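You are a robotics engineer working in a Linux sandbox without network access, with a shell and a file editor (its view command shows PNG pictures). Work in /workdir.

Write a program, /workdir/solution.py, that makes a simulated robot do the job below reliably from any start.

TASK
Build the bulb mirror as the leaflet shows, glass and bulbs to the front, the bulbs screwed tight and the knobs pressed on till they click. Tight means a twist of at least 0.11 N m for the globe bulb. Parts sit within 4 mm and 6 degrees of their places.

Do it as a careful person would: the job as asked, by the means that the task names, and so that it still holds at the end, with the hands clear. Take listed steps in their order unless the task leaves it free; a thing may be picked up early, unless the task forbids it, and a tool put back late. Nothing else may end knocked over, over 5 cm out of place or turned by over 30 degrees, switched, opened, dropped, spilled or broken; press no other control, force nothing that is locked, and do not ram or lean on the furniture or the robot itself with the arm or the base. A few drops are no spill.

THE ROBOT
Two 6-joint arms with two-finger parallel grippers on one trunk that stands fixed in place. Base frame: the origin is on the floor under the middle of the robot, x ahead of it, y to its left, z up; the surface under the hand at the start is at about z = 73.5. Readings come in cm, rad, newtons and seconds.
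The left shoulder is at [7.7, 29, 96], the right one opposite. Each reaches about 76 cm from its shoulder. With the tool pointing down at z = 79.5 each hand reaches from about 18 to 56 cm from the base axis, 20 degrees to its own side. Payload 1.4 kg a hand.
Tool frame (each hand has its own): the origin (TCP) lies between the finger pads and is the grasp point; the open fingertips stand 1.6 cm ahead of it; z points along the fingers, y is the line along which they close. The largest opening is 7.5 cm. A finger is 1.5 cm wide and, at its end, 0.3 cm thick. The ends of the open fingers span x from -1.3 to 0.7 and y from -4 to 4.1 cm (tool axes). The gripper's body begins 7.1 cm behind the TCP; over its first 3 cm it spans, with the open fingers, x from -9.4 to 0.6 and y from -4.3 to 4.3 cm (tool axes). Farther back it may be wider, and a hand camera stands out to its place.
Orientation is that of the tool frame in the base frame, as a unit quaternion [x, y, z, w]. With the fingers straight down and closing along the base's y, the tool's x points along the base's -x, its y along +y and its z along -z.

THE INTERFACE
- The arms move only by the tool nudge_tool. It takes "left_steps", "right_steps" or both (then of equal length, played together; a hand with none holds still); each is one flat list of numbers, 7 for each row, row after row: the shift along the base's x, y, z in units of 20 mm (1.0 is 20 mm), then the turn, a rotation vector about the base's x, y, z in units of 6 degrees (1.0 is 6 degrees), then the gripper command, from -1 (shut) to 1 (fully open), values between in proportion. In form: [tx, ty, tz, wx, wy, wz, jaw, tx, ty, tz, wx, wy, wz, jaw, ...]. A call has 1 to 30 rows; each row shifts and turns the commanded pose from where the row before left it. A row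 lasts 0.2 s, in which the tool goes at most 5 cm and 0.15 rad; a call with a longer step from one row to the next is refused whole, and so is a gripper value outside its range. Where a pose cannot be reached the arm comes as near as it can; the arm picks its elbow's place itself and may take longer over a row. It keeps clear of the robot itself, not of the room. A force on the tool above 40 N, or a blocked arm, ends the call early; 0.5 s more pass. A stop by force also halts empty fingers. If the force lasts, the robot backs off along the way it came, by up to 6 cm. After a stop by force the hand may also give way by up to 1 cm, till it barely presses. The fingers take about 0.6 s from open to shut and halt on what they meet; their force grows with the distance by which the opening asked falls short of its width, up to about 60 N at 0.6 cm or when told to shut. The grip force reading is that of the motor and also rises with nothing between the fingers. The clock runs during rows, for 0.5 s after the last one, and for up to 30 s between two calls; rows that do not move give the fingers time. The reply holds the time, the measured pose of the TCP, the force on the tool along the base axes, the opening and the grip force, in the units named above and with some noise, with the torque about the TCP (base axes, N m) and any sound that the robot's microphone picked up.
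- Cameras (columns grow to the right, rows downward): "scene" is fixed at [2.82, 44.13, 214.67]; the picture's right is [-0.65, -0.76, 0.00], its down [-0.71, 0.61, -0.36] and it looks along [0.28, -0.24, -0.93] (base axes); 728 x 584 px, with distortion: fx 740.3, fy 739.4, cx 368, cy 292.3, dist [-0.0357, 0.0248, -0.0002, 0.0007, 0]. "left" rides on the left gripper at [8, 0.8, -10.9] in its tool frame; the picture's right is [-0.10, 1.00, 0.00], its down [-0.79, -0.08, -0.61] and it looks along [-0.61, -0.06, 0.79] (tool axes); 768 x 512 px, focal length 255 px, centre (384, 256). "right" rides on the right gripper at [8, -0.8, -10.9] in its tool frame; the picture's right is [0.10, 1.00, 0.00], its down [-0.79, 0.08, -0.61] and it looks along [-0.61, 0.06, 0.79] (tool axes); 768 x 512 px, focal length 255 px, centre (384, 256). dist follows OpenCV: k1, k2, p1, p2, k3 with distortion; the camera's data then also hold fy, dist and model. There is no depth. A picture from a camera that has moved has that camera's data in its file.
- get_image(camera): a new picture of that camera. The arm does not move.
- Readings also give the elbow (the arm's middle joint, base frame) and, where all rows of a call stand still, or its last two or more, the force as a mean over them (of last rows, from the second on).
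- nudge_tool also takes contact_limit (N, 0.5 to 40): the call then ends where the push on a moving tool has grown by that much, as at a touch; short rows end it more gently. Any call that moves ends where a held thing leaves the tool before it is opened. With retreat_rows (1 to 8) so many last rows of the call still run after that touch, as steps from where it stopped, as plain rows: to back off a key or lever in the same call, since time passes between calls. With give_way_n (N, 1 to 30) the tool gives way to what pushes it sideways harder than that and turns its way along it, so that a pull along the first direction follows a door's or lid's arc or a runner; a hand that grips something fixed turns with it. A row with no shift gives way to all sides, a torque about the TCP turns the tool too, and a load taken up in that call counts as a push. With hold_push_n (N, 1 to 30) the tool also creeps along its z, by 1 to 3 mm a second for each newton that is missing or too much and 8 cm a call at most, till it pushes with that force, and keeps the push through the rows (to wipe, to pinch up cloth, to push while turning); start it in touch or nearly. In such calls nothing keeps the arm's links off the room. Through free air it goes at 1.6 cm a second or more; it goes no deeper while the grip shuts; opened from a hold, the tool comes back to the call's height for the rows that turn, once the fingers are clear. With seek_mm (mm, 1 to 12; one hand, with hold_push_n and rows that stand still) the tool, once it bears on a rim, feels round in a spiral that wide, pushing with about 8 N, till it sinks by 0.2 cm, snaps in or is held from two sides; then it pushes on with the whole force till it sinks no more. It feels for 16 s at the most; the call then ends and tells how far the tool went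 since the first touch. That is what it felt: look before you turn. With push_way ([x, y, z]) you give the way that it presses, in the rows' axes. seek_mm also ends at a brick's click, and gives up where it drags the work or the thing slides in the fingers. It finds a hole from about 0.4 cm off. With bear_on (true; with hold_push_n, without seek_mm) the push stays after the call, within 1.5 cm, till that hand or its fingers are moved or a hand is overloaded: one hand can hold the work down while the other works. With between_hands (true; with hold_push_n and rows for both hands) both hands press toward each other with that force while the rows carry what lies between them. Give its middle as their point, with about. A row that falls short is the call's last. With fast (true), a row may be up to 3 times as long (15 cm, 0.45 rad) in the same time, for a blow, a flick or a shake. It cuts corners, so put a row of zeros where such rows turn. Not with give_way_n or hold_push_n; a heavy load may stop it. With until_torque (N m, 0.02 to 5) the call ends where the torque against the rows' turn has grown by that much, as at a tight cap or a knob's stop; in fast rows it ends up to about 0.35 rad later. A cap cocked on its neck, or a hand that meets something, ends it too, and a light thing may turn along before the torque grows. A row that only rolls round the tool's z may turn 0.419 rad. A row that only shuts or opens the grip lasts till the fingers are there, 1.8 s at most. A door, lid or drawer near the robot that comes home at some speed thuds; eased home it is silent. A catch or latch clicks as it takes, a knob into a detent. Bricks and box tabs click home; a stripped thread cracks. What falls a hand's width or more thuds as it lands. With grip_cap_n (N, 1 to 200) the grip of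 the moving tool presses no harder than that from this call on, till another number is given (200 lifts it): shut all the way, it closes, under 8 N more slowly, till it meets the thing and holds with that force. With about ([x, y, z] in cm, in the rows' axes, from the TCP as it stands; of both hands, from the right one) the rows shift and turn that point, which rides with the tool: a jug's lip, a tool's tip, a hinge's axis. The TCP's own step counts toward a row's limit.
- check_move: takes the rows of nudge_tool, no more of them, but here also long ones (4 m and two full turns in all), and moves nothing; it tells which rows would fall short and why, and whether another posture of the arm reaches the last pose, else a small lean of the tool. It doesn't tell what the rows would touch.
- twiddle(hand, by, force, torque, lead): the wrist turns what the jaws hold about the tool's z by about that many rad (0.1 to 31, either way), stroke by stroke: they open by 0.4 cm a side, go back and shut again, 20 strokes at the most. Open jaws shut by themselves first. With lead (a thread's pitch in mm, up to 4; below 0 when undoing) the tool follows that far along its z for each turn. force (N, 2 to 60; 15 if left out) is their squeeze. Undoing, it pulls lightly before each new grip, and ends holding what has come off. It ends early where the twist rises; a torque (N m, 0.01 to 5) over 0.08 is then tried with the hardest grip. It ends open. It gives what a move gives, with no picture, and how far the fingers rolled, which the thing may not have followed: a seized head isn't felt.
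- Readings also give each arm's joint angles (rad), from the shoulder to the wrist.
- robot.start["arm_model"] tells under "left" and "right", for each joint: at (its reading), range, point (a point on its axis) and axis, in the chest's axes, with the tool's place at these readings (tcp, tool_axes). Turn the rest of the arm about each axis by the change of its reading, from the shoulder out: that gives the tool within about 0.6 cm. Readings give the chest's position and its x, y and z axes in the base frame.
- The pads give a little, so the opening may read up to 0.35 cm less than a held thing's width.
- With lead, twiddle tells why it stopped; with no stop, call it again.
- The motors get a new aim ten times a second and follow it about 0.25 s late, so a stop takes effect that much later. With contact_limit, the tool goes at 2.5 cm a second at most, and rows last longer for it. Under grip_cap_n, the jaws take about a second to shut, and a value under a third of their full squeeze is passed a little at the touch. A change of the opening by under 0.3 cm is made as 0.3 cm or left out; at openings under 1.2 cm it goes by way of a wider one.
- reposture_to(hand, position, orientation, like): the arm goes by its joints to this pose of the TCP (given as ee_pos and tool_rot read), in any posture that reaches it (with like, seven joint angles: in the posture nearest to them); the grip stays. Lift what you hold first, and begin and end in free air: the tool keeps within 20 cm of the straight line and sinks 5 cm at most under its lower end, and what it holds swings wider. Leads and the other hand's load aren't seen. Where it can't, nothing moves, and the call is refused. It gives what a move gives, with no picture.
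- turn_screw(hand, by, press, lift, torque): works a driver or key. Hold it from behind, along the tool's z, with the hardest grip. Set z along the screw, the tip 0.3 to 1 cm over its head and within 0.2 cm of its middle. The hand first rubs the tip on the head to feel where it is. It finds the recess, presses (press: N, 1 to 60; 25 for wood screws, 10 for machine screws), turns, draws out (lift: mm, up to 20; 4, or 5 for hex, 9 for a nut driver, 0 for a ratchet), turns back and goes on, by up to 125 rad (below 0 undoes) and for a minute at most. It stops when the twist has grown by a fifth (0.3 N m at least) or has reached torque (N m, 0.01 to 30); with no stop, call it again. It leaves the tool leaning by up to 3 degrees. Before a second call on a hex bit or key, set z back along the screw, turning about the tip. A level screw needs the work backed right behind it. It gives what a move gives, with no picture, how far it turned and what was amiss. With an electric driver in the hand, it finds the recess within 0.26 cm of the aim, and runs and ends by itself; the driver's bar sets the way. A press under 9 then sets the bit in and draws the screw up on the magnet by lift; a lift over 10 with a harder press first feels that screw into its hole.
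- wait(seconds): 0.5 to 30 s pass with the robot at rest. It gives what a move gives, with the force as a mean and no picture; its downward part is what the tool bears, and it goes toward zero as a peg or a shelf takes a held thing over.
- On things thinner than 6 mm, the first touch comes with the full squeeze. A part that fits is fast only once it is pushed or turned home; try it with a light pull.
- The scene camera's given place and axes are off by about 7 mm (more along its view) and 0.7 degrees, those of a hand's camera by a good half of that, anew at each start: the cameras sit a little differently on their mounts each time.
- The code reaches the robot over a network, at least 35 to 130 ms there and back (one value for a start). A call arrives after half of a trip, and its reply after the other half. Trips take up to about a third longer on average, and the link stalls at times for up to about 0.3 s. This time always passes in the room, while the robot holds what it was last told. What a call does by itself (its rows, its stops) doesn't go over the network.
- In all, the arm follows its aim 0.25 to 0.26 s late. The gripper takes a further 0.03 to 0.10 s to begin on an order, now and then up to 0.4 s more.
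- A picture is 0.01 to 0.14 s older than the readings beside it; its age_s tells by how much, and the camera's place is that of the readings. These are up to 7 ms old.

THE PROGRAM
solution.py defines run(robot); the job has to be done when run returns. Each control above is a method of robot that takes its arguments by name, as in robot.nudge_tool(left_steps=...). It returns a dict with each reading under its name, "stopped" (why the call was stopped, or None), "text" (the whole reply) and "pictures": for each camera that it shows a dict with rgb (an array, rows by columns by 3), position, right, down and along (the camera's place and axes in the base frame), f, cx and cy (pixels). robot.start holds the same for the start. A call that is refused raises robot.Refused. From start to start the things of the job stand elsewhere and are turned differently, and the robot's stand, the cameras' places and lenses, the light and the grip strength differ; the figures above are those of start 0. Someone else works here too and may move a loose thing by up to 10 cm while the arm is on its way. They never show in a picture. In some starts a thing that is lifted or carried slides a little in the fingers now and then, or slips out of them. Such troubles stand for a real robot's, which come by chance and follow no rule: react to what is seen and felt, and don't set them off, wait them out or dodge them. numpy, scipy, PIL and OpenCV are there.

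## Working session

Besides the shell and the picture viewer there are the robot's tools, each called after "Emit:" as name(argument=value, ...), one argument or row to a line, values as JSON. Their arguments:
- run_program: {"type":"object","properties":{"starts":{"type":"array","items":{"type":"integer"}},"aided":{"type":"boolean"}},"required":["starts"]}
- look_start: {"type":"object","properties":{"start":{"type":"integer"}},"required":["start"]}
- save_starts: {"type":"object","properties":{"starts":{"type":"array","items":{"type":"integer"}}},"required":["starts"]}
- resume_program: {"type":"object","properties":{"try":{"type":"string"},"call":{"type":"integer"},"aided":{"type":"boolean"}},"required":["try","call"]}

Start 0 reads:
time_s: 0.0
left_ee_pos: [30.36, 13.97, 100.02]
left_tool_rot: [0.004, 1.0, -0.004, 0.001]
left_force: [0.1, -0.4, -0.1]
left_torque: [0.02, -0.02, -0.05]
left_finger_gap: 7.51
left_grip_force: 0.1
left_joint angles: [0.506, 0.216, 0.0, 1.504, 1.415, 1.564, 0.497]
left_elbow: [12.7, 26.3, 121.81]
right_ee_pos: [27.79, -43.59, 96.28]
right_tool_rot: [0.004, 1.0, -0.001, -0.005]
right_force: [0.0, 0.7, 0.3]
right_torque: [0.0, -0.03, -0.03]
right_finger_gap: 7.51
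right_grip_force: 0.0
right_joint angles: [-0.475, 0.098, 0.0, 1.794, 1.258, 1.578, -0.468]
right_elbow: [10.11, -32.1, 122.3]
chest position: [0.0, -0.01, 95.99]
chest axes: [[1.0, 0.0, 0.0], [0.0, 1.0, 0.0], [0.0, 0.0, 1.0]]
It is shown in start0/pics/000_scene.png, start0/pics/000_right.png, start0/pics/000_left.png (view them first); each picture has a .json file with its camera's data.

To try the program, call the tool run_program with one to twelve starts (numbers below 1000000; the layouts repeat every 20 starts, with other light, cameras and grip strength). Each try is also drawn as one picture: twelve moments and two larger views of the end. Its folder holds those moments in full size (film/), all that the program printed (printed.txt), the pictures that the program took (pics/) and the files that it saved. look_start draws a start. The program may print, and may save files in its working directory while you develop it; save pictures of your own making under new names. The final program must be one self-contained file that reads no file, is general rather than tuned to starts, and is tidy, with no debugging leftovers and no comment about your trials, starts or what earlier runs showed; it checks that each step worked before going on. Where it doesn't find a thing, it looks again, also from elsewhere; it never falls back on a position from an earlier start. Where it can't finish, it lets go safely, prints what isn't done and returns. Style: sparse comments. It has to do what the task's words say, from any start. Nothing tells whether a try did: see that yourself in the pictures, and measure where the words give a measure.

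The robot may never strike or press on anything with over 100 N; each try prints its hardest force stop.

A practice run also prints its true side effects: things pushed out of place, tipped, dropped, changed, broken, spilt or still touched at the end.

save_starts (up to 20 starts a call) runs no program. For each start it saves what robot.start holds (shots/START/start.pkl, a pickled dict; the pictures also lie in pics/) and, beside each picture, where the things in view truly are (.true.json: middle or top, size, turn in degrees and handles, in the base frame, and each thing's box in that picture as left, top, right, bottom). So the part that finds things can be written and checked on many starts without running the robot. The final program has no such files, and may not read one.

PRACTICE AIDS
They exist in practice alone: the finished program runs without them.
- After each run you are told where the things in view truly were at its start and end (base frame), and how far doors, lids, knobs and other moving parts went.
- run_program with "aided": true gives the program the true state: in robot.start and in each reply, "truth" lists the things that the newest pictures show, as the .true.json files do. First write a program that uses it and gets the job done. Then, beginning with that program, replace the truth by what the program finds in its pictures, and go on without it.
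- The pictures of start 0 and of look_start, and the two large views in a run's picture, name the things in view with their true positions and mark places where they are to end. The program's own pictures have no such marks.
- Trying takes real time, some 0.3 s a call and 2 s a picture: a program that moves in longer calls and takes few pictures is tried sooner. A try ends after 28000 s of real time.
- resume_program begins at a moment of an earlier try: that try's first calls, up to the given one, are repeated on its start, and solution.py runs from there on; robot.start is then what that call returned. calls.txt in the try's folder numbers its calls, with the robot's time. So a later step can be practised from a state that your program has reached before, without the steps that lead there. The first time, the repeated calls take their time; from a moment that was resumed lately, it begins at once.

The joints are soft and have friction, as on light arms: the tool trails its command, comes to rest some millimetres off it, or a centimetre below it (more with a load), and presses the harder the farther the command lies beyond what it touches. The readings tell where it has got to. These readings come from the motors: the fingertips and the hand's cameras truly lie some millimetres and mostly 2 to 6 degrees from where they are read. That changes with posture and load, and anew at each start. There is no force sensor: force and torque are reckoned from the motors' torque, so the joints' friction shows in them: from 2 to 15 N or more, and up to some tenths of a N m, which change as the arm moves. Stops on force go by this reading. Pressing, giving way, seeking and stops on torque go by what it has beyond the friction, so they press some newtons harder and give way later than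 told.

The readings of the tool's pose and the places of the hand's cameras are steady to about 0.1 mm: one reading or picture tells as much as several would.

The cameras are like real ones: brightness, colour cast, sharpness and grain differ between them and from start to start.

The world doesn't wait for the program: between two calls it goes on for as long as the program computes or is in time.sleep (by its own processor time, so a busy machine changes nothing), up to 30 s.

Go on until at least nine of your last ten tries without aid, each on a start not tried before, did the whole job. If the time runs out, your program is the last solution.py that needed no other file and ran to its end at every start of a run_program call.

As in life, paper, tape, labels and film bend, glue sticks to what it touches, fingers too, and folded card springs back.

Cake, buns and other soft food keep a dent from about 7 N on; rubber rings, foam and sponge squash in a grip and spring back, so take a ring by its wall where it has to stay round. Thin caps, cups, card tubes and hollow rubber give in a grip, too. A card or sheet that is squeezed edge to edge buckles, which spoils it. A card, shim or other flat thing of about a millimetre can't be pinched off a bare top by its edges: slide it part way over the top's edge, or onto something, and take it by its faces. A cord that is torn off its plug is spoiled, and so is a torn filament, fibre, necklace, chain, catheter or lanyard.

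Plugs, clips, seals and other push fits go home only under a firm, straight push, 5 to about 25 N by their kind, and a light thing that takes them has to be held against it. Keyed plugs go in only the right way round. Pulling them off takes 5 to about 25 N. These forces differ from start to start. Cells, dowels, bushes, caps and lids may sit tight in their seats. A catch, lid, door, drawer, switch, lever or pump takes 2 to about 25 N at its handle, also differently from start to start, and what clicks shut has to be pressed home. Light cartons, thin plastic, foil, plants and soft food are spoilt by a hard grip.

```bash
cd /workdir; ls -laR . | head -50; nproc; free -g; python3 -c "import numpy, scipy, cv2, PIL; print(numpy.__version__, scipy.__version__, cv2.__version__, PIL.__version__)"; python3 --version; pip list 2>/dev/null
```

```text
.:
total 16
drwxr-xr-x  4 agent agent 4096 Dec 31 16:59 .
drwxr-xr-x 22 root  root  4096 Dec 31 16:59 ..
drwxr-xr-x  2 agent agent 4096 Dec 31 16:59 pics
drwxr-xr-x  3 agent agent 4096 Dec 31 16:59 start0

./pics:
total 8
drwxr-xr-x 2 agent agent 4096 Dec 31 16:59 .
drwxr-xr-x 4 agent agent 4096 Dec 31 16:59 ..

./start0:
total 12
drwxr-xr-x 3 agent agent 4096 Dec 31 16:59 .
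drwxr-xr-x 4 agent agent 4096 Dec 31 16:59 ..
drwxr-xr-x 2 agent agent 4096 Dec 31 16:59 pics

./start0/pics:
total 1804
drwxr-xr-x 2 agent agent   4096 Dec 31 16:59 .
drwxr-xr-x 3 agent agent   4096 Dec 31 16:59 ..
-rw-r--r-- 1 agent agent    198 Jan  1  1970 000_left.json
-rw-r--r-- 1 agent agent 549226 Jan  1  1970 000_left.png
-rw-r--r-- 1 agent agent    196 Jan  1  1970 000_right.json
-rw-r--r-- 1 agent agent 601075 Jan  1  1970 000_right.png
-rw-r--r-- 1 agent agent    275 Jan  1  1970 000_scene.json
-rw-r--r-- 1 agent agent 667942 Jan  1  1970 000_scene.png
2
               total        used        free      shared  buff/cache   available
Mem:               3           0           3           0           0           3
Swap:              0           0           0
2.3.5 1.16.1 4.12.0 12.3.0
Python 3.13.15
```

View /workdir/start0/pics/000_scene.png

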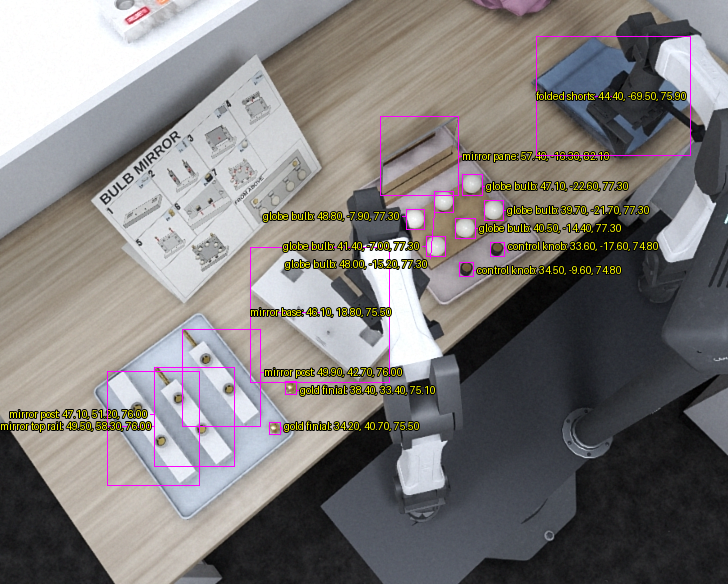

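View /workdir/start0/pics/000_right.png

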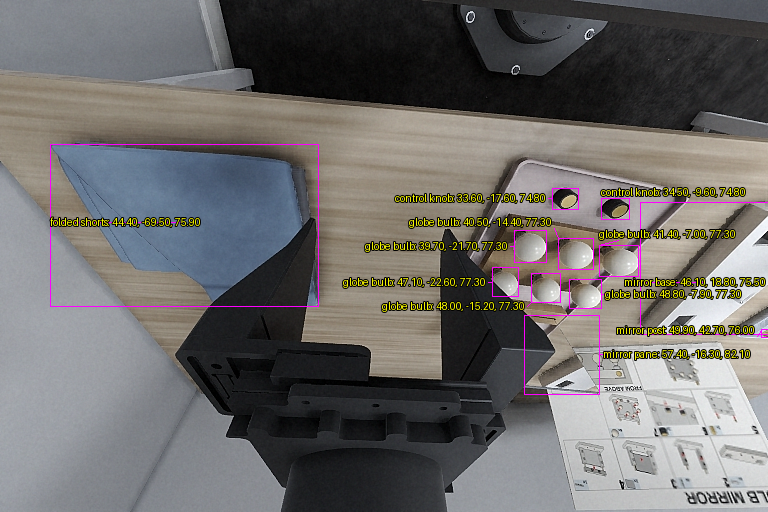

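View /workdir/start0/pics/000_left.png

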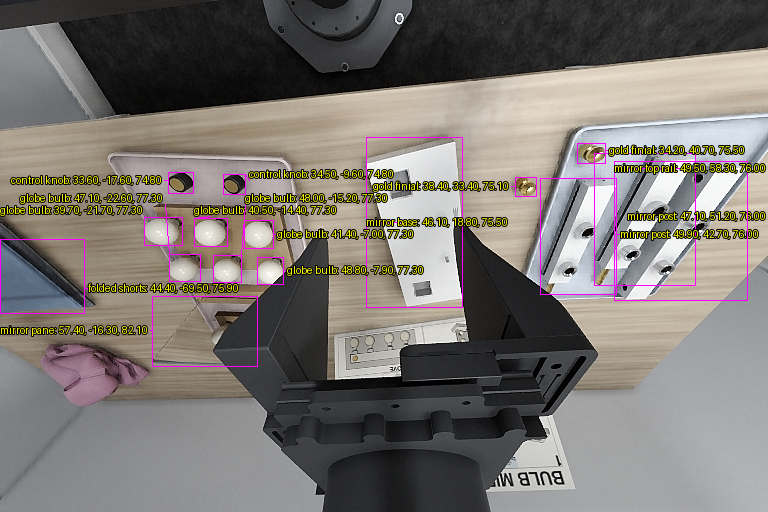

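Emit:
save_starts(
  starts=[0,1,2,3,4,5,6,7,8,9,10,11,12,13,14,15,16,17,18,19],
)

```text
shots/0: start.pkl, pics/000_scene.true.json, pics/000_right.true.json, pics/000_left.true.json
shots/1: start.pkl, pics/000_scene.true.json, pics/000_right.true.json, pics/000_left.true.json
shots/2: start.pkl, pics/000_scene.true.json, pics/000_right.true.json, pics/000_left.true.json
shots/3: start.pkl, pics/000_scene.true.json, pics/000_right.true.json, pics/000_left.true.json
shots/4: start.pkl, pics/000_scene.true.json, pics/000_right.true.json, pics/000_left.true.json
shots/5: start.pkl, pics/000_scene.true.json, pics/000_right.true.json, pics/000_left.true.json
shots/6: start.pkl, pics/000_scene.true.json, pics/000_right.true.json, pics/000_left.true.json
shots/7: start.pkl, pics/000_scene.true.json, pics/000_right.true.json, pics/000_left.true.json
shots/8: start.pkl, pics/000_scene.true.json, pics/000_right.true.json, pics/000_left.true.json
shots/9: start.pkl, pics/000_scene.true.json, pics/000_right.true.json, pics/000_left.true.json
shots/10: start.pkl, pics/000_scene.true.json, pics/000_right.true.json, pics/000_left.true.json
shots/11: start.pkl, pics/000_scene.true.json, pics/000_right.true.json, pics/000_left.true.json
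shots/12: start.pkl, pics/000_scene.true.json, pics/000_right.true.json, pics/000_left.true.json
shots/13: start.pkl, pics/000_scene.true.json, pics/000_right.true.json, pics/000_left.true.json
shots/14: start.pkl, pics/000_scene.true.json, pics/000_right.true.json, pics/000_left.true.json
shots/15: start.pkl, pics/000_scene.true.json, pics/000_right.true.json, pics/000_left.true.json
shots/16: start.pkl, pics/000_scene.true.json, pics/000_right.true.json, pics/000_left.true.json
shots/17: start.pkl, pics/000_scene.true.json, pics/000_right.true.json, pics/000_left.true.json
shots/18: start.pkl, pics/000_scene.true.json, pics/000_right.true.json, pics/000_left.true.json
shots/19: start.pkl, pics/000_scene.true.json, pics/000_right.true.json, pics/000_left.true.json
```

```bash
cd /workdir; cat start0/pics/*.json; ls -R shots | head -40
```

```text
{"position": [22.31, 14.96, 110.97], "right": [0.1069, 0.9942, -0.0093], "down": [0.7847, -0.0786, 0.6148], "along": [0.6106, -0.0731, -0.7885], "f": 254.8, "cx": 384.0, "cy": 256.0, "age_s": 0.026}{"position": [19.87, -44.26, 107.27], "right": [-0.0884, 0.9961, -0.0018], "down": [0.794, 0.0716, 0.6037], "along": [0.6014, 0.052, -0.7972], "f": 254.8, "cx": 384.0, "cy": 256.0, "age_s": 0.036}{"position": [2.82, 44.13, 214.67], "right": [-0.6519, -0.7583, 0.0], "down": [-0.7065, 0.6073, -0.3633], "along": [0.2755, -0.2369, -0.9317], "f": 740.3, "cx": 368.0, "cy": 292.3, "fy": 739.4, "dist": [-0.0357, 0.0248, -0.0002, 0.0007, 0], "model": "radial", "age_s": 0.018}shots:
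0
1
10
11
12
13
14
15
16
17
18
19
2
3
4
5
6
7
8
9

shots/0:
pics
start.pkl

shots/0/pics:
000_left.json
000_left.png
000_left.true.json
000_right.json
000_right.png
000_right.true.json
000_scene.json
000_scene.png
000_scene.true.json

shots/1:
pics
start.pkl
```

```bash
cd /workdir; cat shots/0/pics/000_scene.true.json; echo; python3 -c "
import pickle
d=pickle.load(open('shots/0/start.pkl','rb'))
for k,v in d.items():
    if k=='pictures':
        for c,p in v.items(): print(c,{a:(b if a!='rgb' else b.shape) for a,b in p.items()})
    else: print(k,repr(v))
"
```

```text
{"time_s": 0.0, "things": [{"name": "mirror base", "centre": [46.1, 18.8, 75.5], "size": [29.0, 12.0, 4.1], "yaw": -171.0, "tilt": 0, "foot_top_z": [73.5, 77.6], "box": [250, 247, 389, 382]}, {"name": "mirror post", "centre": [47.1, 51.2, 76.0], "size": [3.6, 23.1, 4.3], "yaw": -91.0, "tilt": 0, "foot_top_z": [73.9, 78.2], "box": [154, 367, 234, 466]}, {"name": "mirror post", "centre": [49.9, 42.7, 76.0], "size": [3.6, 23.1, 4.3], "yaw": -91.0, "tilt": 0, "foot_top_z": [73.9, 78.2], "box": [182, 329, 260, 426]}, {"name": "mirror top rail", "centre": [49.5, 58.3, 76.0], "size": [24.6, 3.6, 4.3], "yaw": -1.0, "tilt": 0, "foot_top_z": [73.9, 78.2], "box": [107, 371, 199, 485]}, {"name": "gold finial", "centre": [38.4, 33.4, 75.1], "size": [2.1, 2.1, 3.3], "yaw": 14.0, "tilt": 0, "foot_top_z": [73.5, 76.8], "box": [285, 381, 296, 394]}, {"name": "gold finial", "centre": [34.2, 40.7, 75.5], "size": [2.1, 2.1, 3.3], "yaw": 17.0, "tilt": 0, "foot_top_z": [73.9, 77.2], "box": [269, 422, 280, 434]}, {"name": "mirror pane", "centre": [57.4, -16.3, 82.1], "size": [18.4, 0.4, 15.9], "yaw": -97.0, "tilt": 0, "foot_top_z": [74.2, 90.1], "box": [380, 116, 458, 195]}, {"name": "globe bulb", "centre": [41.4, -7.0, 77.3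], "size": [4.0, 4.0, 6.4], "yaw": -97.0, "tilt": 0, "foot_top_z": [74.1, 80.4], "box": [426, 236, 445, 256]}, {"name": "globe bulb", "centre": [40.5, -14.4, 77.3], "size": [4.0, 4.0, 6.4], "yaw": -97.0, "tilt": 0, "foot_top_z": [74.1, 80.4], "box": [455, 218, 475, 238]}, {"name": "globe bulb", "centre": [39.7, -21.7, 77.3], "size": [4.0, 4.0, 6.4], "yaw": -97.0, "tilt": 0, "foot_top_z": [74.1, 80.4], "box": [484, 200, 503, 220]}, {"name": "globe bulb", "centre": [48.8, -7.9, 77.3], "size": [4.0, 4.0, 6.4], "yaw": -97.0, "tilt": 0, "foot_top_z": [74.1, 80.4], "box": [406, 209, 424, 229]}, {"name": "globe bulb", "centre": [48.0, -15.2, 77.3], "size": [4.0, 4.0, 6.4], "yaw": -97.0, "tilt": 0, "foot_top_z": [74.1, 80.4], "box": [434, 191, 453, 212]}, {"name": "globe bulb", "centre": [47.1, -22.6, 77.3], "size": [4.0, 4.0, 6.4], "yaw": -97.0, "tilt": 0, "foot_top_z": [74.1, 80.4], "box": [462, 174, 482, 195]}, {"name": "control knob", "centre": [34.5, -9.6, 74.8], "size": [2.5, 2.5, 1.8], "yaw": -97.0, "tilt": 0, "foot_top_z": [73.9, 75.7], "box": [459, 262, 473, 276]}, {"name": "control knob", "centre": [33.6, -17.6, 74.8], "size": [2.5, 2.5, 1.8], "yaw": -97.0, "tilt": 0, "foot_top_z": [73.9, 75.7], "box": [490, 242, 504, 256]}, {"name": "folded shorts", "centre": [44.4, -69.5, 75.9], "size": [31.7, 27.8, 1.6], "yaw": -89.0, "tilt": 0, "foot_top_z": [75.1, 76.7], "box": [536, 36, 690, 155]}]}
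stopped None
text 'time_s: 0.0\nleft_ee_pos: [30.36, 13.97, 100.02]\nleft_tool_rot: [0.004, 1.0, -0.004, 0.001]\nleft_force: [0.1, -0.4, -0.1]\nleft_torque: [0.02, -0.02, -0.05]\nleft_finger_gap: 7.51\nleft_grip_force: 0.1\nleft_joint angles: [0.506, 0.216, 0.0, 1.504, 1.415, 1.564, 0.497]\nleft_elbow: [12.7, 26.3, 121.81]\nright_ee_pos: [27.79, -43.59, 96.28]\nright_tool_rot: [0.004, 1.0, -0.001, -0.005]\nright_force: [0.0, 0.7, 0.3]\nright_torque: [0.0, -0.03, -0.03]\nright_finger_gap: 7.51\nright_grip_force: 0.0\nright_joint angles: [-0.475, 0.098, 0.0, 1.794, 1.258, 1.578, -0.468]\nright_elbow: [10.11, -32.1, 122.3]\nchest position: [0.0, -0.01, 95.99]\nchest axes: [[1.0, 0.0, 0.0], [0.0, 1.0, 0.0], [0.0, 0.0, 1.0]]'
time_s 0.0
left_ee_pos [30.36, 13.97, 100.02]
left_tool_rot [0.004, 1.0, -0.004, 0.001]
left_force [0.1, -0.4, -0.1]
left_torque [0.02, -0.02, -0.05]
left_finger_gap 7.51
left_grip_force 0.1
left_joint angles [0.506, 0.216, 0.0, 1.504, 1.415, 1.564, 0.497]
left_elbow [12.7, 26.3, 121.81]
right_ee_pos [27.79, -43.59, 96.28]
right_tool_rot [0.004, 1.0, -0.001, -0.005]
right_force [0.0, 0.7, 0.3]
right_torque [0.0, -0.03, -0.03]
right_finger_gap 7.51
right_grip_force 0.0
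right_joint angles [-0.475, 0.098, 0.0, 1.794, 1.258, 1.578, -0.468]
right_elbow [10.11, -32.1, 122.3]
chest position [0.0, -0.01, 95.99]
chest axes [[1.0, 0.0, 0.0], [0.0, 1.0, 0.0], [0.0, 0.0, 1.0]]
scene {'position': array([  2.82,  44.13, 214.67]), 'right': array([-0.6519, -0.7583,  0.    ]), 'down': array([-0.7065,  0.6073, -0.3633]), 'along': array([ 0.2755, -0.2369, -0.9317]), 'f': 740.3, 'cx': 368.0, 'cy': 292.3, 'fy': 739.4, 'dist': array([-0.0357,  0.0248, -0.0002,  0.0007,  0.    ]), 'model': 'radial', 'age_s': 0.018, 'rgb': (584, 728, 3)}
right {'position': array([ 19.87, -44.26, 107.27]), 'right': array([-0.0884,  0.9961, -0.0018]), 'down': array([0.794 , 0.0716, 0.6037]), 'along': array([ 0.6014,  0.052 , -0.7972]), 'f': 254.8, 'cx': 384.0, 'cy': 256.0, 'age_s': 0.036, 'rgb': (512, 768, 3)}
left {'position': array([ 22.31,  14.96, 110.97]), 'right': array([ 0.1069,  0.9942, -0.0093]), 'down': array([ 0.7847, -0.0786,  0.6148]), 'along': array([ 0.6106, -0.0731, -0.7885]), 'f': 254.8, 'cx': 384.0, 'cy': 256.0, 'age_s': 0.026, 'rgb': (512, 768, 3)}
arm_model {'left': {'at': [0.5058, 0.21625, 0.0, 1.50395, 1.41494, 1.56347, 0.49707], 'range': [[-2.58309, 3.01942], [-1.53589, 2.05949], [0.0, 0.0], [0.03491, 3.05433], [-1.53589, 1.53589], [0.03491, 3.10669], [-2.05949, 2.05949]], 'point': [[6.0, 30.0, -4.09], [7.75, 29.03, 0.0], [7.75, 29.03, 0.0], [12.7, 26.28, 25.79], [34.68, 14.11, 28.07], [38.18, 12.18, 20.7], [34.73, 14.06, 17.14]], 'axis': [[0.0, 0.0, -1.0], [0.4846, 0.8748, 0.0], [0.0, 0.0, 0.0], [0.4846, 0.8748, 0.0], [0.4846, 0.8748, 0.0], [0.8747, -0.4846, 0.0065], [-0.0021, 0.0096, 1.0]], 'slides': [False, False, False, False, False, False, False], 'tcp': [30.36, 13.97, 4.03], 'tool_axes': [[-1.0, 0.0089, -0.0022], [0.0089, 0.9999, -0.0096], [0.0021,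 -0.0096, -1.0]]}, 'right': {'at': [-0.47543, 0.09791, 0.0, 1.79333, 1.25873, 1.57795, -0.46722], 'range': [[-2.58309, 3.01942], [-1.53589, 2.05949], [0.0, 0.0], [0.03491, 3.05433], [-1.53589, 1.53589], [0.03491, 3.10669], [-2.05949, 2.05949]], 'point': [[6.0, -30.0, -4.09], [7.78, -30.91, 0.0], [7.78, -30.91, 0.0], [10.08, -32.1, 26.27], [32.43, -43.61, 24.25], [35.88, -45.39, 16.81], [32.33, -43.59, 13.32]], 'axis': [[0.0, 0.0, 1.0], [0.4578, 0.8891, 0.0], [0.0, 0.0, 0.0], [0.4578, 0.8891, 0.0], [0.4578, 0.8891, 0.0], [-0.889, 0.4578, 0.0085], [-0.0109, -0.0025, -0.9999]], 'slides': [False, False, False, False, False, False, False], 'tcp': [27.79, -43.58, 0.27], 'tool_axes': [[-0.9999, 0.0083, 0.0108], [0.0083, 1.0, -0.0026], [-0.0109, -0.0025, -0.9999]]}}
```

```bash
cd /workdir; mkdir -p v; python3 -c "
import cv2,numpy as np
ims=[cv2.imread(f'shots/{i}/pics/000_scene.png') for i in range(20)]
print([i.shape for i in ims])
for k in range(0,20,4):
    a=[cv2.resize(i,(728,584)) for i in ims[k:k+4]]
    cv2.imwrite(f'v/sc{k}.png',np.vstack([np.hstack(a[:2]),np.hstack(a[2:])]))
"
```

```text
[(584, 728, 3), (584, 728, 3), (584, 728, 3), (584, 728, 3), (584, 728, 3), (584, 728, 3), (584, 728, 3), (584, 728, 3), (584, 728, 3), (584, 728, 3), (584, 728, 3), (584, 728, 3), (584, 728, 3), (584, 728, 3), (584, 728, 3), (584, 728, 3), (584, 728, 3), (584, 728, 3), (584, 728, 3), (584, 728, 3)]
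```

View /workdir/v/sc0.png

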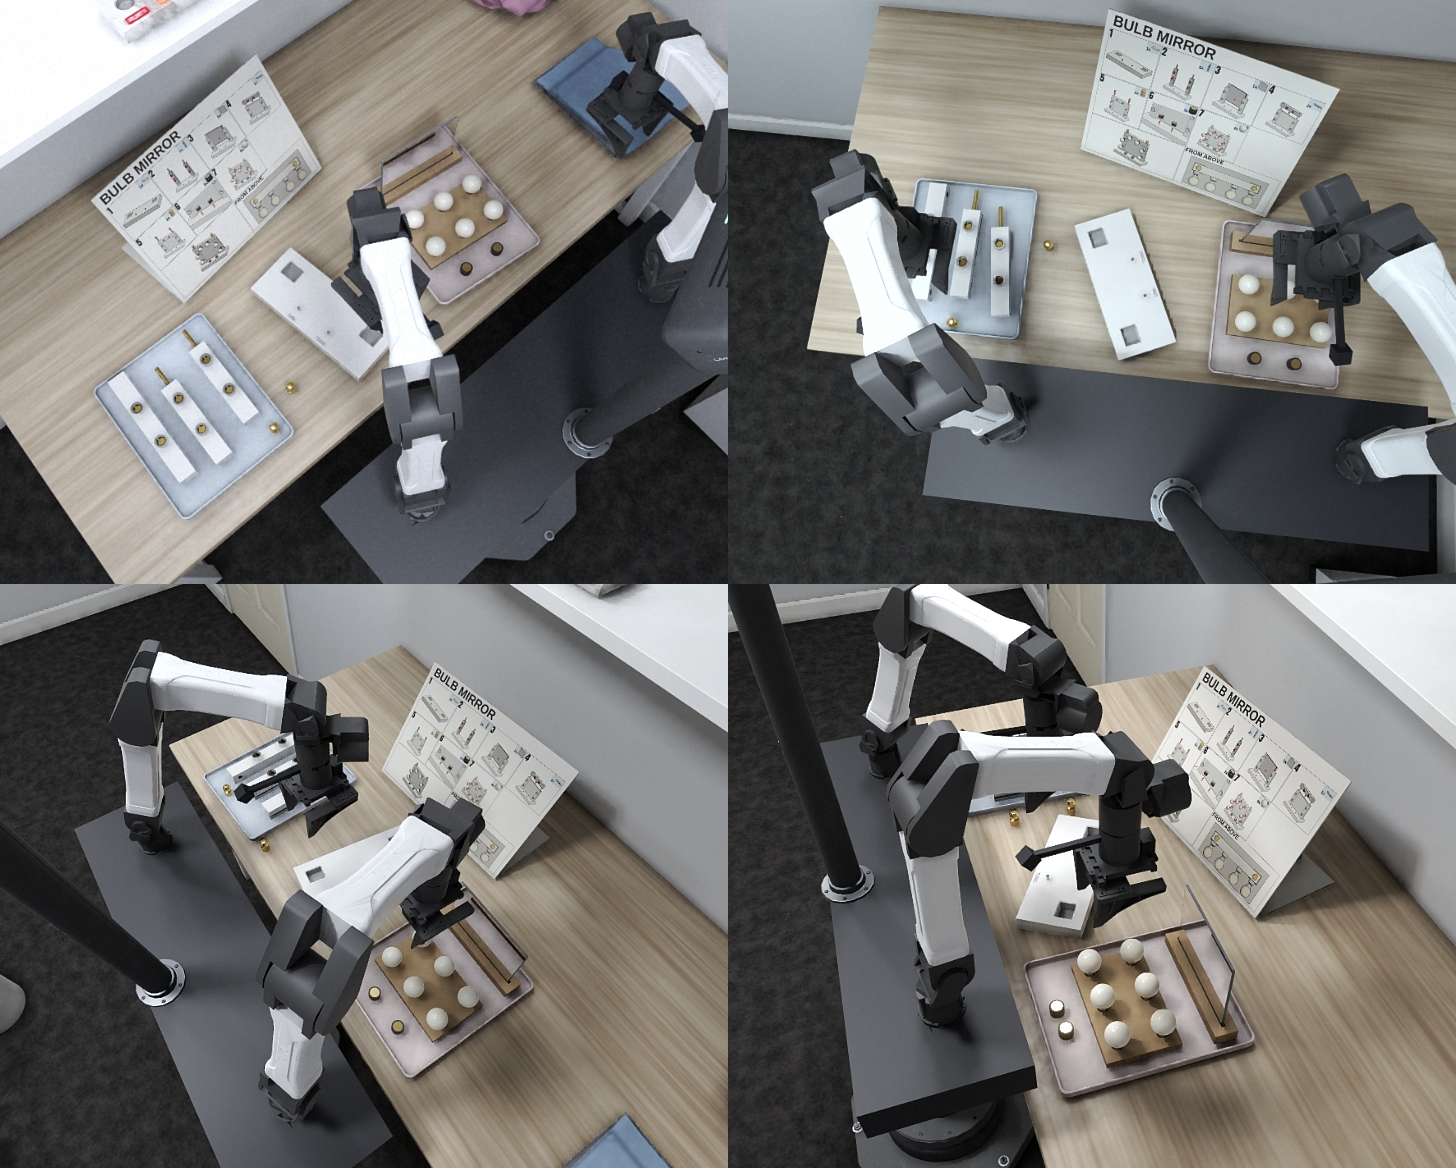

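View /workdir/v/sc4.png

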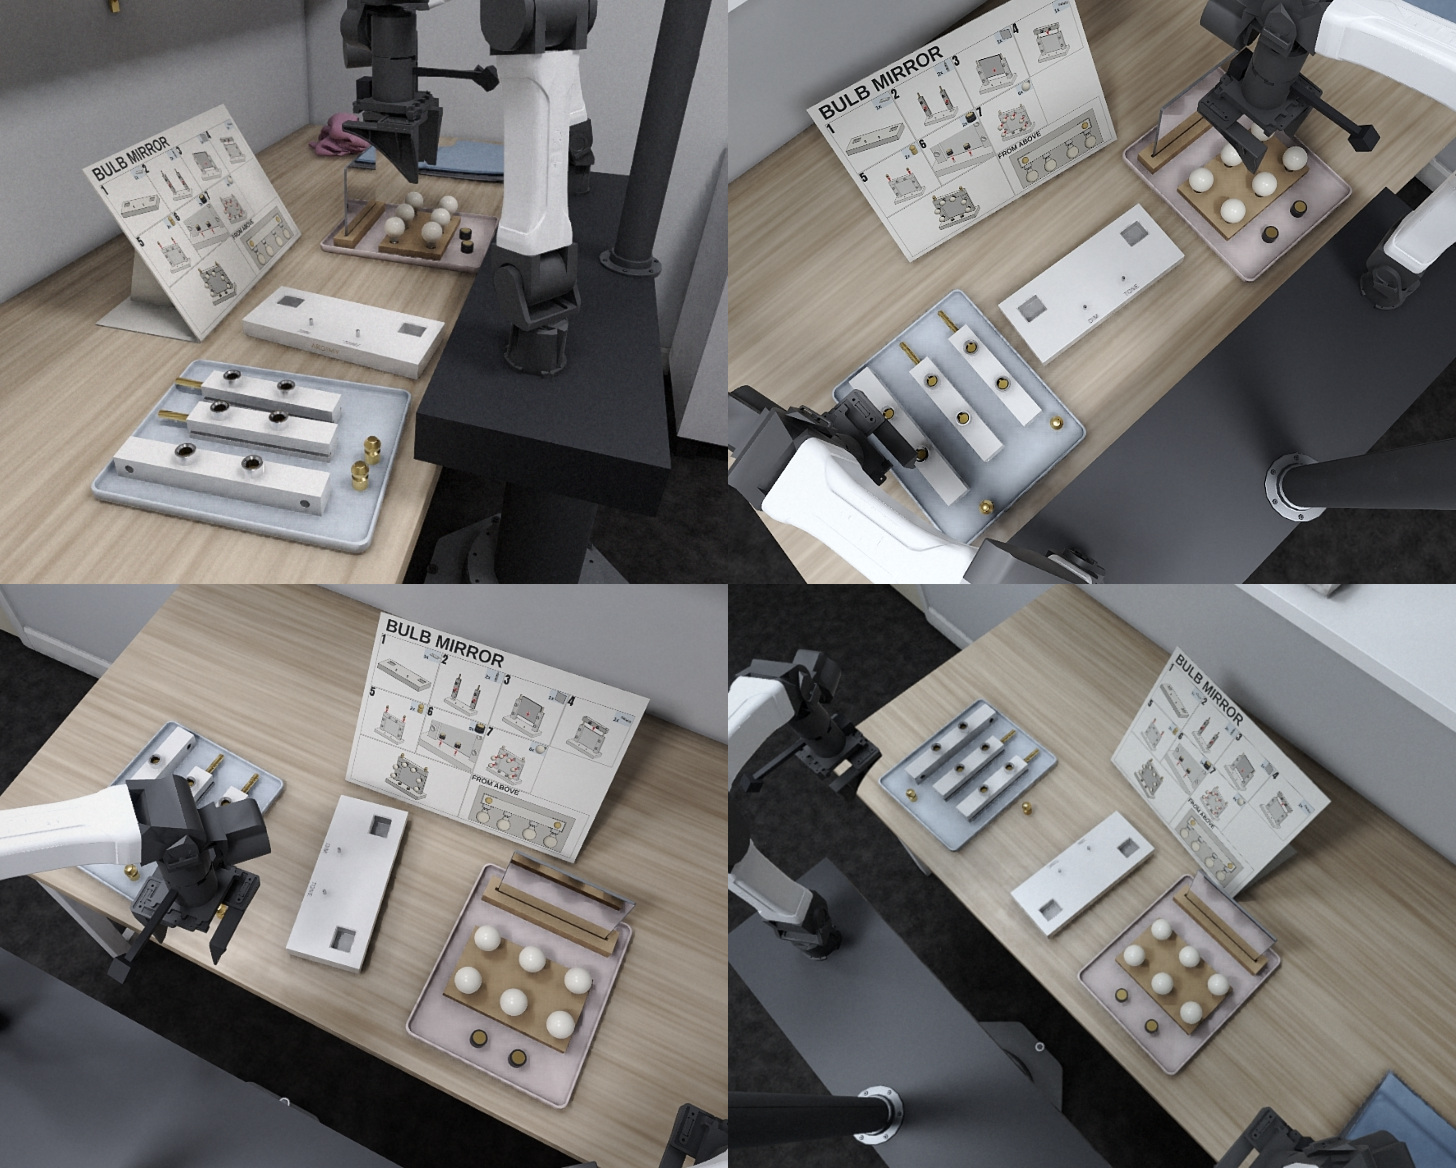

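```bash
cd /workdir; python3 -c "
import json
for i in range(20):
    seen={}
    for c in ['scene','left','right']:
        for t in json.load(open(f'shots/{i}/pics/000_{c}.true.json'))['things']:
            seen[(t['name'],tuple(t['centre']))]=t
    print('==',i)
    s=''
    for k,t in seen.items():
        n=t['name'].replace('mirror ','').replace('globe ','').replace('control ','').replace('gold ','')
        if n=='bulb': s+=f\"b{t['centre'][:2]} \"
        elif n in('knob','finial'): s+=f\"{n}{t['centre']} \"
        else: s+=f\"{n}{t['centre']}{t['size']}y{t['yaw']:.0f} \"
    print(s.replace(', ',','))
"
```

```text
== 0
base[46.1,18.8,75.5][29.0,12.0,4.1]y-171 post[47.1,51.2,76.0][3.6,23.1,4.3]y-91 post[49.9,42.7,76.0][3.6,23.1,4.3]y-91 top rail[49.5,58.3,76.0][24.6,3.6,4.3]y-1 finial[38.4,33.4,75.1] finial[34.2,40.7,75.5] pane[57.4,-16.3,82.1][18.4,0.4,15.9]y-97 b[41.4,-7.0] b[40.5,-14.4] b[39.7,-21.7] b[48.8,-7.9] b[48.0,-15.2] b[47.1,-22.6] knob[34.5,-9.6,74.8] knob[33.6,-17.6,74.8] folded shorts[44.4,-69.5,75.9][31.7,27.8,1.6]y-89 
== 1
base[34.9,12.2,75.5][29.0,12.0,4.1]y24 post[40.0,44.9,76.0][3.6,23.1,4.3]y-90 post[37.0,37.7,76.0][3.6,23.1,4.3]y-82 top rail[39.4,52.8,76.0][24.6,3.6,4.3]y0 finial[23.2,45.6,75.5] finial[41.3,28.4,75.1] pane[46.0,-20.0,82.1][18.4,0.4,15.9]y-92 b[29.3,-12.0] b[29.0,-19.4] b[28.7,-26.8] b[36.8,-12.2] b[36.5,-19.6] b[36.2,-27.0] knob[22.7,-15.1,74.8] knob[22.4,-23.1,74.8] bulb tray[34.5,-19.6,74.8][26.0,32.0,2.6]y-92 
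== 2
base[42.3,5.6,75.5][29.0,12.0,4.1]y-8 post[42.4,40.5,76.0][3.6,23.1,4.3]y-87 post[42.9,32.8,76.0][3.6,23.1,4.3]y-87 top rail[41.3,48.3,76.0][24.6,3.6,4.3]y3 finial[26.3,43.8,75.5] finial[26.4,23.6,75.1] pane[51.8,-24.5,82.1][18.4,0.4,15.9]y-90 b[34.8,-17.1] b[34.8,-24.5] b[34.8,-31.9] b[42.3,-17.1] b[42.3,-24.5] b[42.3,-31.9] knob[28.3,-20.5,74.8] knob[28.3,-28.5,74.8] bulb tray[40.3,-24.5,74.8][26.0,32.0,2.6]y-90 
== 3
base[34.5,0.7,75.5][29.0,12.0,4.1]y-122 post[34.8,37.4,76.0][3.6,23.1,4.3]y97 post[37.6,28.6,76.0][3.6,23.1,4.3]y-92 top rail[37.5,44.2,76.0][24.6,3.6,4.3]y-2 finial[28.5,19.5,75.1] finial[40.7,19.4,75.1] pane[47.5,-31.1,82.1][18.4,0.4,15.9]y-91 b[30.7,-23.3] b[30.6,-30.7] b[30.4,-38.1] b[38.2,-23.4] b[38.1,-30.8] b[37.9,-38.2] knob[23.5,-28.2,74.8] knob[23.7,-32.6,74.8] bulb tray[36.1,-30.8,74.8][26.0,32.0,2.6]y-91 
== 4
base[35.4,15.3,75.5][29.0,12.0,4.1]y176 post[38.4,41.1,76.0][3.6,23.1,4.3]y-84 post[40.3,35.1,76.0][3.6,23.1,4.3]y-87 top rail[37.0,48.9,76.0][24.6,3.6,4.3]y6 finial[22.2,43.8,75.5] finial[22.3,39.4,75.5] pane[47.1,-24.9,82.1][18.4,0.4,15.9]y-89 b[30.0,-17.8] b[30.1,-25.2] b[30.2,-32.6] b[37.5,-17.7] b[37.6,-25.1] b[37.7,-32.5] knob[23.5,-21.3,74.8] knob[25.1,-27.4,74.8] bulb tray[35.6,-25.1,74.8][26.0,32.0,2.6]y-89 
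== 5
base[37.8,-1.6,75.5][29.0,12.0,4.1]y-94 post[39.0,27.7,76.0][3.6,23.1,4.3]y-90 post[39.0,20.0,76.0][3.6,23.1,4.3]y-90 top rail[38.4,35.6,76.0][24.6,3.6,4.3]y0 finial[22.4,33.5,75.5] finial[24.6,17.8,75.5] pane[47.6,-34.0,82.1][18.4,0.4,15.9]y-91 b[30.7,-26.2] b[30.6,-33.6] b[30.4,-41.0] b[38.2,-26.4] b[38.1,-33.8] b[37.9,-41.2] knob[24.1,-29.5,74.8] knob[24.1,-36.6,74.8] frame parts tray[36.2,28.0,74.3][26.0,32.0,1.6]y-90 
== 6
base[52.6,-3.0,75.5][29.0,12.0,4.1]y-169 post[52.3,29.5,76.0][3.6,23.1,4.3]y-95 post[51.6,21.8,76.0][3.6,23.1,4.3]y-95 top rail[52.3,37.4,76.0][24.6,3.6,4.3]y-5 finial[37.3,29.6,75.5] finial[38.4,13.1,75.1] pane[61.8,-34.5,82.1][18.4,0.4,15.9]y-90 b[44.8,-27.1] b[44.8,-34.5] b[44.8,-41.9] b[52.3,-27.1] b[52.3,-34.5] b[52.3,-41.9] knob[38.4,-32.2,74.8] knob[38.3,-38.5,74.8] frame parts tray[49.5,30.0,74.3][26.0,32.0,1.6]y-95 
== 7
base[51.6,9.4,75.5][29.0,12.0,4.1]y176 post[53.8,45.6,76.0][3.6,23.1,4.3]y-88 post[54.1,37.9,76.0][3.6,23.1,4.3]y-88 top rail[52.9,53.4,76.0][24.6,3.6,4.3]y2 finial[37.9,49.4,75.5] finial[53.7,29.1,75.1] pane[62.1,-18.5,82.1][18.4,0.4,15.9]y-92 b[45.4,-10.5] b[45.1,-17.9] b[44.9,-25.3] b[52.9,-10.8] b[52.6,-18.2] b[52.4,-25.5] knob[38.8,-13.7,74.8] knob[38.5,-21.7,74.8] frame parts tray[51.0,45.8,74.3][26.0,32.0,1.6]y-88 
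== 8
base[50.3,1.2,75.5][29.0,12.0,4.1]y-93 post[51.7,32.6,76.0][3.6,23.1,4.3]y-84 post[55.6,25.1,76.2][3.6,23.1,4.3]y-98 top rail[50.2,40.4,76.0][24.6,3.6,4.3]y6 finial[36.4,19.9,75.5] finial[40.7,20.2,75.5] pane[61.8,-29.5,82.1][18.4,0.4,15.9]y-90 b[44.8,-22.1] b[44.8,-29.5] b[44.8,-36.9] b[52.3,-22.1] b[52.3,-29.5] b[52.3,-36.9] knob[38.3,-25.5,74.8] knob[38.3,-33.5,74.8] frame parts tray[48.8,32.6,74.3][26.0,32.0,1.6]y-84 
== 9
base[46.5,12.1,75.5][29.0,12.0,4.1]y-76 post[48.5,44.7,76.0][3.6,23.1,4.3]y-82 post[49.5,37.1,76.0][3.6,23.1,4.3]y-82 top rail[46.8,52.5,76.0][24.6,3.6,4.3]y8 finial[33.6,43.4,75.5] finial[33.6,36.1,75.5] pane[56.1,-18.6,82.1][18.4,0.4,15.9]y-90 b[39.1,-11.2] b[39.1,-18.6] b[39.1,-26.0] b[46.6,-11.2] b[46.6,-18.6] b[46.6,-26.0] knob[32.6,-14.7,74.8] knob[32.6,-22.7,74.8] folded shorts[44.4,-74.5,75.9][31.7,27.8,1.6]y-89 
== 10
base[36.3,-2.8,75.5][29.0,12.0,4.1]y156 post[37.4,31.8,76.0][3.6,23.1,4.3]y-90 post[41.5,25.7,76.2][3.6,23.1,4.3]y-95 top rail[36.7,39.7,76.0][24.6,3.6,4.3]y0 finial[22.9,23.0,75.5] finial[21.5,37.5,75.5] pane[46.3,-29.0,82.1][18.4,0.4,15.9]y-90 b[29.4,-21.5] b[29.3,-28.9] b[29.3,-36.3] b[36.9,-21.6] b[36.8,-29.0] b[36.8,-36.4] knob[21.7,-26.2,74.8] knob[22.8,-32.9,74.8] frame parts tray[34.5,32.1,74.3][26.0,32.0,1.6]y-90 
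== 11
base[35.2,8.4,75.5][29.0,12.0,4.1]y136 post[38.5,39.5,76.0][3.6,23.1,4.3]y-88 post[38.7,31.8,76.0][3.6,23.1,4.3]y-88 top rail[37.6,47.4,76.0][24.6,3.6,4.3]y2 finial[22.5,43.3,75.5] finial[22.8,31.8,75.5] pane[46.3,-23.3,82.1][18.4,0.4,15.9]y-91 b[29.4,-15.8] b[29.4,-23.2] b[29.3,-30.6] b[36.9,-15.9] b[36.9,-23.3] b[36.8,-30.7] knob[22.9,-19.1,74.8] knob[22.8,-27.1,74.8] bulb tray[34.9,-23.2,74.8][26.0,32.0,2.6]y-91 
== 12
base[41.7,4.9,75.5][29.0,12.0,4.1]y154 post[44.6,39.7,76.0][3.6,23.1,4.3]y-87 post[45.0,32.0,76.0][3.6,23.1,4.3]y-87 top rail[43.4,47.6,76.0][24.6,3.6,4.3]y3 finial[28.5,43.1,75.5] finial[28.1,38.7,75.5] pane[51.8,-24.5,82.1][18.4,0.4,15.9]y-90 b[34.8,-17.1] b[34.8,-24.5] b[34.8,-31.9] b[42.3,-17.1] b[42.3,-24.5] b[42.3,-31.9] knob[28.3,-20.5,74.8] knob[26.3,-26.6,74.8] frame parts tray[41.7,39.9,74.3][26.0,32.0,1.6]y-87 
== 13
base[41.9,-4.5,75.5][29.0,12.0,4.1]y30 post[42.3,32.9,76.0][3.6,23.1,4.3]y-86 post[42.8,25.2,76.0][3.6,23.1,4.3]y-86 top rail[41.1,40.8,76.0][24.6,3.6,4.3]y4 finial[26.5,21.8,75.5] finial[29.8,14.0,75.1] pane[51.8,-34.5,82.1][18.4,0.4,15.9]y-90 b[34.8,-27.1] b[34.8,-34.5] b[34.8,-41.9] b[42.3,-27.1] b[42.3,-34.5] b[42.3,-41.9] knob[28.3,-30.5,74.8] knob[26.6,-37.9,74.8] frame parts tray[39.4,33.0,74.3][26.0,32.0,1.6]y-86 
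== 14
base[36.0,-4.3,75.5][29.0,12.0,4.1]y-87 post[39.7,28.5,76.0][3.6,23.1,4.3]y-91 post[39.5,20.8,76.0][3.6,23.1,4.3]y-91 top rail[39.2,36.4,76.0][24.6,3.6,4.3]y-1 finial[23.9,33.1,75.5] finial[23.4,28.7,75.5] pane[46.8,-34.9,82.1][18.4,0.4,15.9]y-92 b[30.1,-27.0] b[29.8,-34.4] b[29.6,-41.8] b[37.6,-27.3] b[37.3,-34.7] b[37.1,-42.0] knob[23.5,-30.2,74.8] knob[23.2,-38.2,74.8] bulb tray[35.3,-34.6,74.8][26.0,32.0,2.6]y-92 
== 15
base[45.0,3.6,75.5][29.0,12.0,4.1]y52 post[47.6,35.5,76.0][3.6,23.1,4.3]y-87 post[48.0,27.8,76.0][3.6,23.1,4.3]y-87 top rail[46.6,43.4,76.0][24.6,3.6,4.3]y3 finial[31.6,39.0,75.5] finial[32.0,31.0,75.5] pane[56.8,-29.5,82.1][18.4,0.4,15.9]y-90 b[39.8,-22.1] b[39.8,-29.5] b[39.8,-36.9] b[47.3,-22.1] b[47.3,-29.5] b[47.3,-36.9] knob[31.5,-27.3,74.8] knob[33.3,-33.5,74.8] bulb tray[45.3,-29.5,74.8][26.0,32.0,2.6]y-90 
== 16
base[35.2,1.6,75.5][29.0,12.0,4.1]y-109 post[37.8,34.9,76.0][3.6,23.1,4.3]y-86 post[38.3,27.2,76.0][3.6,23.1,4.3]y-86 top rail[36.7,42.7,76.0][24.6,3.6,4.3]y4 finial[21.7,38.2,75.5] finial[22.3,22.8,75.5] pane[46.0,-30.6,82.1][18.4,0.4,15.9]y-89 b[28.8,-23.5] b[29.0,-30.9] b[29.1,-38.3] b[36.3,-23.4] b[36.5,-30.8] b[36.6,-38.2] knob[22.4,-27.1,74.8] knob[21.5,-33.6,74.8] frame parts tray[34.9,35.0,74.3][26.0,32.0,1.6]y-86 
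== 17
base[36.2,-0.7,75.5][29.0,12.0,4.1]y-22 post[36.9,36.8,76.0][3.6,23.1,4.3]y-94 post[34.1,28.1,76.0][3.6,23.1,4.3]y-90 top rail[36.7,44.7,76.0][24.6,3.6,4.3]y-4 finial[23.8,18.8,75.1] finial[31.3,18.6,75.1] pane[46.8,-29.5,82.1][18.4,0.4,15.9]y-90 b[29.8,-22.1] b[29.8,-29.5] b[29.8,-36.9] b[37.3,-22.1] b[37.3,-29.5] b[37.3,-36.9] knob[23.3,-25.5,74.8] knob[23.3,-33.5,74.8] bulb tray[35.3,-29.5,74.8][26.0,32.0,2.6]y-90 
== 18
base[55.7,17.5,75.5][29.0,12.0,4.1]y-104 post[54.6,51.5,76.0][3.6,23.1,4.3]y-86 post[55.1,43.8,76.0][3.6,23.1,4.3]y-86 top rail[53.4,59.4,76.0][24.6,3.6,4.3]y4 finial[38.4,51.6,75.5] finial[43.1,33.2,75.1] pane[61.3,-12.8,82.1][18.4,0.4,15.9]y-86 b[43.9,-6.5] b[44.4,-13.9] b[44.8,-21.3] b[51.4,-6.1] b[51.8,-13.4] b[52.3,-20.8] knob[37.6,-10.4,74.8] knob[38.1,-18.3,74.8] frame parts tray[51.7,51.6,74.3][26.0,32.0,1.6]y-86 
== 19
base[35.3,12.0,75.5][29.0,12.0,4.1]y-18 post[38.6,42.0,76.0][3.6,23.1,4.3]y-92 post[38.3,34.3,76.0][3.6,23.1,4.3]y-92 top rail[38.3,49.9,76.0][24.6,3.6,4.3]y-2 finial[22.9,46.9,75.5] finial[22.2,32.0,75.5] pane[46.8,-19.5,82.1][18.4,0.4,15.9]y-90 b[29.8,-12.1] b[29.8,-19.5] b[29.8,-26.9] b[37.3,-12.1] b[37.3,-19.5] b[37.3,-26.9] knob[21.9,-16.4,74.8] knob[23.3,-23.5,74.8] bulb tray[35.3,-19.5,74.8][26.0,32.0,2.6]y-90 
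```

```bash
cd /workdir; python3 -c "
import cv2,numpy as np
ims=[cv2.resize(cv2.imread(f'shots/{i}/pics/000_scene.png'),(485,389),interpolation=cv2.INTER_AREA) for i in range(8,20)]
cv2.imwrite('v/a.png',np.vstack([np.hstack(ims[k:k+4]) for k in range(0,12,4)]))
import json
for i in range(20):
    j=json.load(open(f'shots/{i}/pics/000_scene.json')); print(i,j['position'],j['along'],j['f'],j.get('dist'))
    j=json.load(open(f'shots/{i}/pics/000_left.json')); print('   ',j['position'],j['along'],j['f'],j.get('dist'))
"
```

```text
0 [2.82, 44.13, 214.67] [0.2755, -0.2369, -0.9317] 740.3 [-0.0357, 0.0248, -0.0002, 0.0007, 0]
    [22.31, 14.96, 110.97] [0.6106, -0.0731, -0.7885] 254.8 None
1 [12.39, 15.85, 182.49] [0.1847, 0.0184, -0.9826] 537.4 [-0.0357, 0.0248, -0.0002, 0.0007, 0]
    [17.73, 47.0, 109.63] [0.5999, -0.0489, -0.7985] 254.8 None
2 [13.03, -42.69, 169.09] [0.2782, 0.4115, -0.8679] 476.0 [-0.0357, 0.0248, -0.0002, 0.0007, 0]
    [23.8, 11.08, 107.3] [0.6122, -0.075, -0.7871] 254.8 None
3 [7.27, -96.79, 177.01] [0.2203, 0.6588, -0.7193] 748.9 [-0.0357, 0.0248, -0.0002, 0.0007, 0]
    [19.32, 2.77, 107.24] [0.6152, -0.0673, -0.7855] 254.8 None
4 [4.08, 92.39, 127.84] [0.2971, -0.8252, -0.4803] 636.5 [-0.0357, 0.0248, -0.0002, 0.0007, 0]
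    [17.44, 10.69, 111.94] [0.608, -0.076, -0.7904] 254.8 None
5 [12.28, 21.76, 176.93] [0.2276, -0.2072, -0.9515] 659.0 [-0.0357, 0.0248, -0.0002, 0.0007, 0]
    [22.3, 38.98, 107.26] [0.599, -0.0482, -0.7993] 254.8 None
6 [10.19, -27.02, 182.51] [0.3745, 0.1917, -0.9072] 716.0 [-0.0357, 0.0248, -0.0002, 0.0007, 0]
    [18.8, 6.08, 107.3] [0.6105, -0.073, -0.7886] 254.8 None
7 [20.25, -23.3, 184.75] [0.2714, 0.2673, -0.9246] 566.1 [-0.0357, 0.0248, -0.0002, 0.0007, 0]
    [17.9, 46.91, 107.37] [0.6049, -0.053, -0.7946] 254.8 None
8 [1.41, -1.58, 216.49] [0.357, 0.0285, -0.9337] 748.9 [-0.0357, 0.0248, -0.0002, 0.0007, 0]
    [20.6, 42.54, 107.05] [0.6007, -0.0512, -0.7978] 254.8 None
9 [-8.91, 18.17, 215.26] [0.3921, -0.032, -0.9194] 748.9 [-0.0357, 0.0248, -0.0002, 0.0007, 0]
    [23.47, 12.59, 110.07] [0.6109, -0.0755, -0.788] 254.8 None
10 [5.7, -2.48, 179.66] [0.2315, 0.0284, -0.9724] 622.6 [-0.0357, 0.0248, -0.0002, 0.0007, 0]
    [21.74, 40.24, 107.08] [0.5998, -0.0507, -0.7986] 254.8 None
11 [27.53, -85.35, 114.04] [-0.0012, 0.9465, -0.3228] 629.0 [-0.0357, 0.0248, -0.0002, 0.0007, 0]
    [24.19, 9.36, 107.43] [0.6027, -0.0669, -0.7952] 254.8 None
12 [-49.63, -84.24, 212.9] [0.4964, 0.4966, -0.712] 748.9 [-0.0357, 0.0248, -0.0002, 0.0007, 0]
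    [19.79, 44.2, 110.4] [0.6024, -0.0508, -0.7966] 254.8 None
13 [13.47, 91.15, 183.55] [0.227, -0.6399, -0.7342] 672.0 [-0.0357, 0.0248, -0.0002, 0.0007, 0]
    [22.19, 39.41, 107.28] [0.601, -0.0531, -0.7975] 254.8 None
14 [3.37, 10.71, 177.92] [0.2949, -0.1396, -0.9453] 689.8 [-0.0357, 0.0248, -0.0002, 0.0007, 0]
    [22.7, 38.18, 107.07] [0.6027, -0.0511, -0.7964] 254.8 None
15 [22.24, 14.67, 184.28] [0.144, -0.1508, -0.978] 470.4 [-0.0357, 0.0248, -0.0002, 0.0007, 0]
    [18.45, 8.0, 111.34] [0.6155, -0.0654, -0.7855] 254.8 None
16 [0.54, 5.16, 180.68] [0.3633, -0.0535, -0.9301] 696.6 [-0.0357, 0.0248, -0.0002, 0.0007, 0]
    [21.58, 40.82, 107.11] [0.6017, -0.0477, -0.7973] 254.8 None
17 [12.2, 125.05, 127.94] [0.189, -0.9221, -0.3376] 748.9 [-0.0357, 0.0248, -0.0002, 0.0007, 0]
    [19.34, 2.39, 107.23] [0.6167, -0.0685, -0.7842] 254.8 None
18 [20.53, 6.49, 189.4] [0.2345, 0.0141, -0.972] 498.4 [-0.0357, 0.0248, -0.0002, 0.0007, 0]
    [16.01, 49.2, 107.26] [0.6017, -0.052, -0.797] 254.8 None
19 [9.69, 39.57, 177.62] [0.1781, -0.3044, -0.9358] 462.2 [-0.0357, 0.0248, -0.0002, 0.0007, 0]
    [27.37, 18.6, 107.24] [0.617, -0.063, -0.7844] 254.8 None
```

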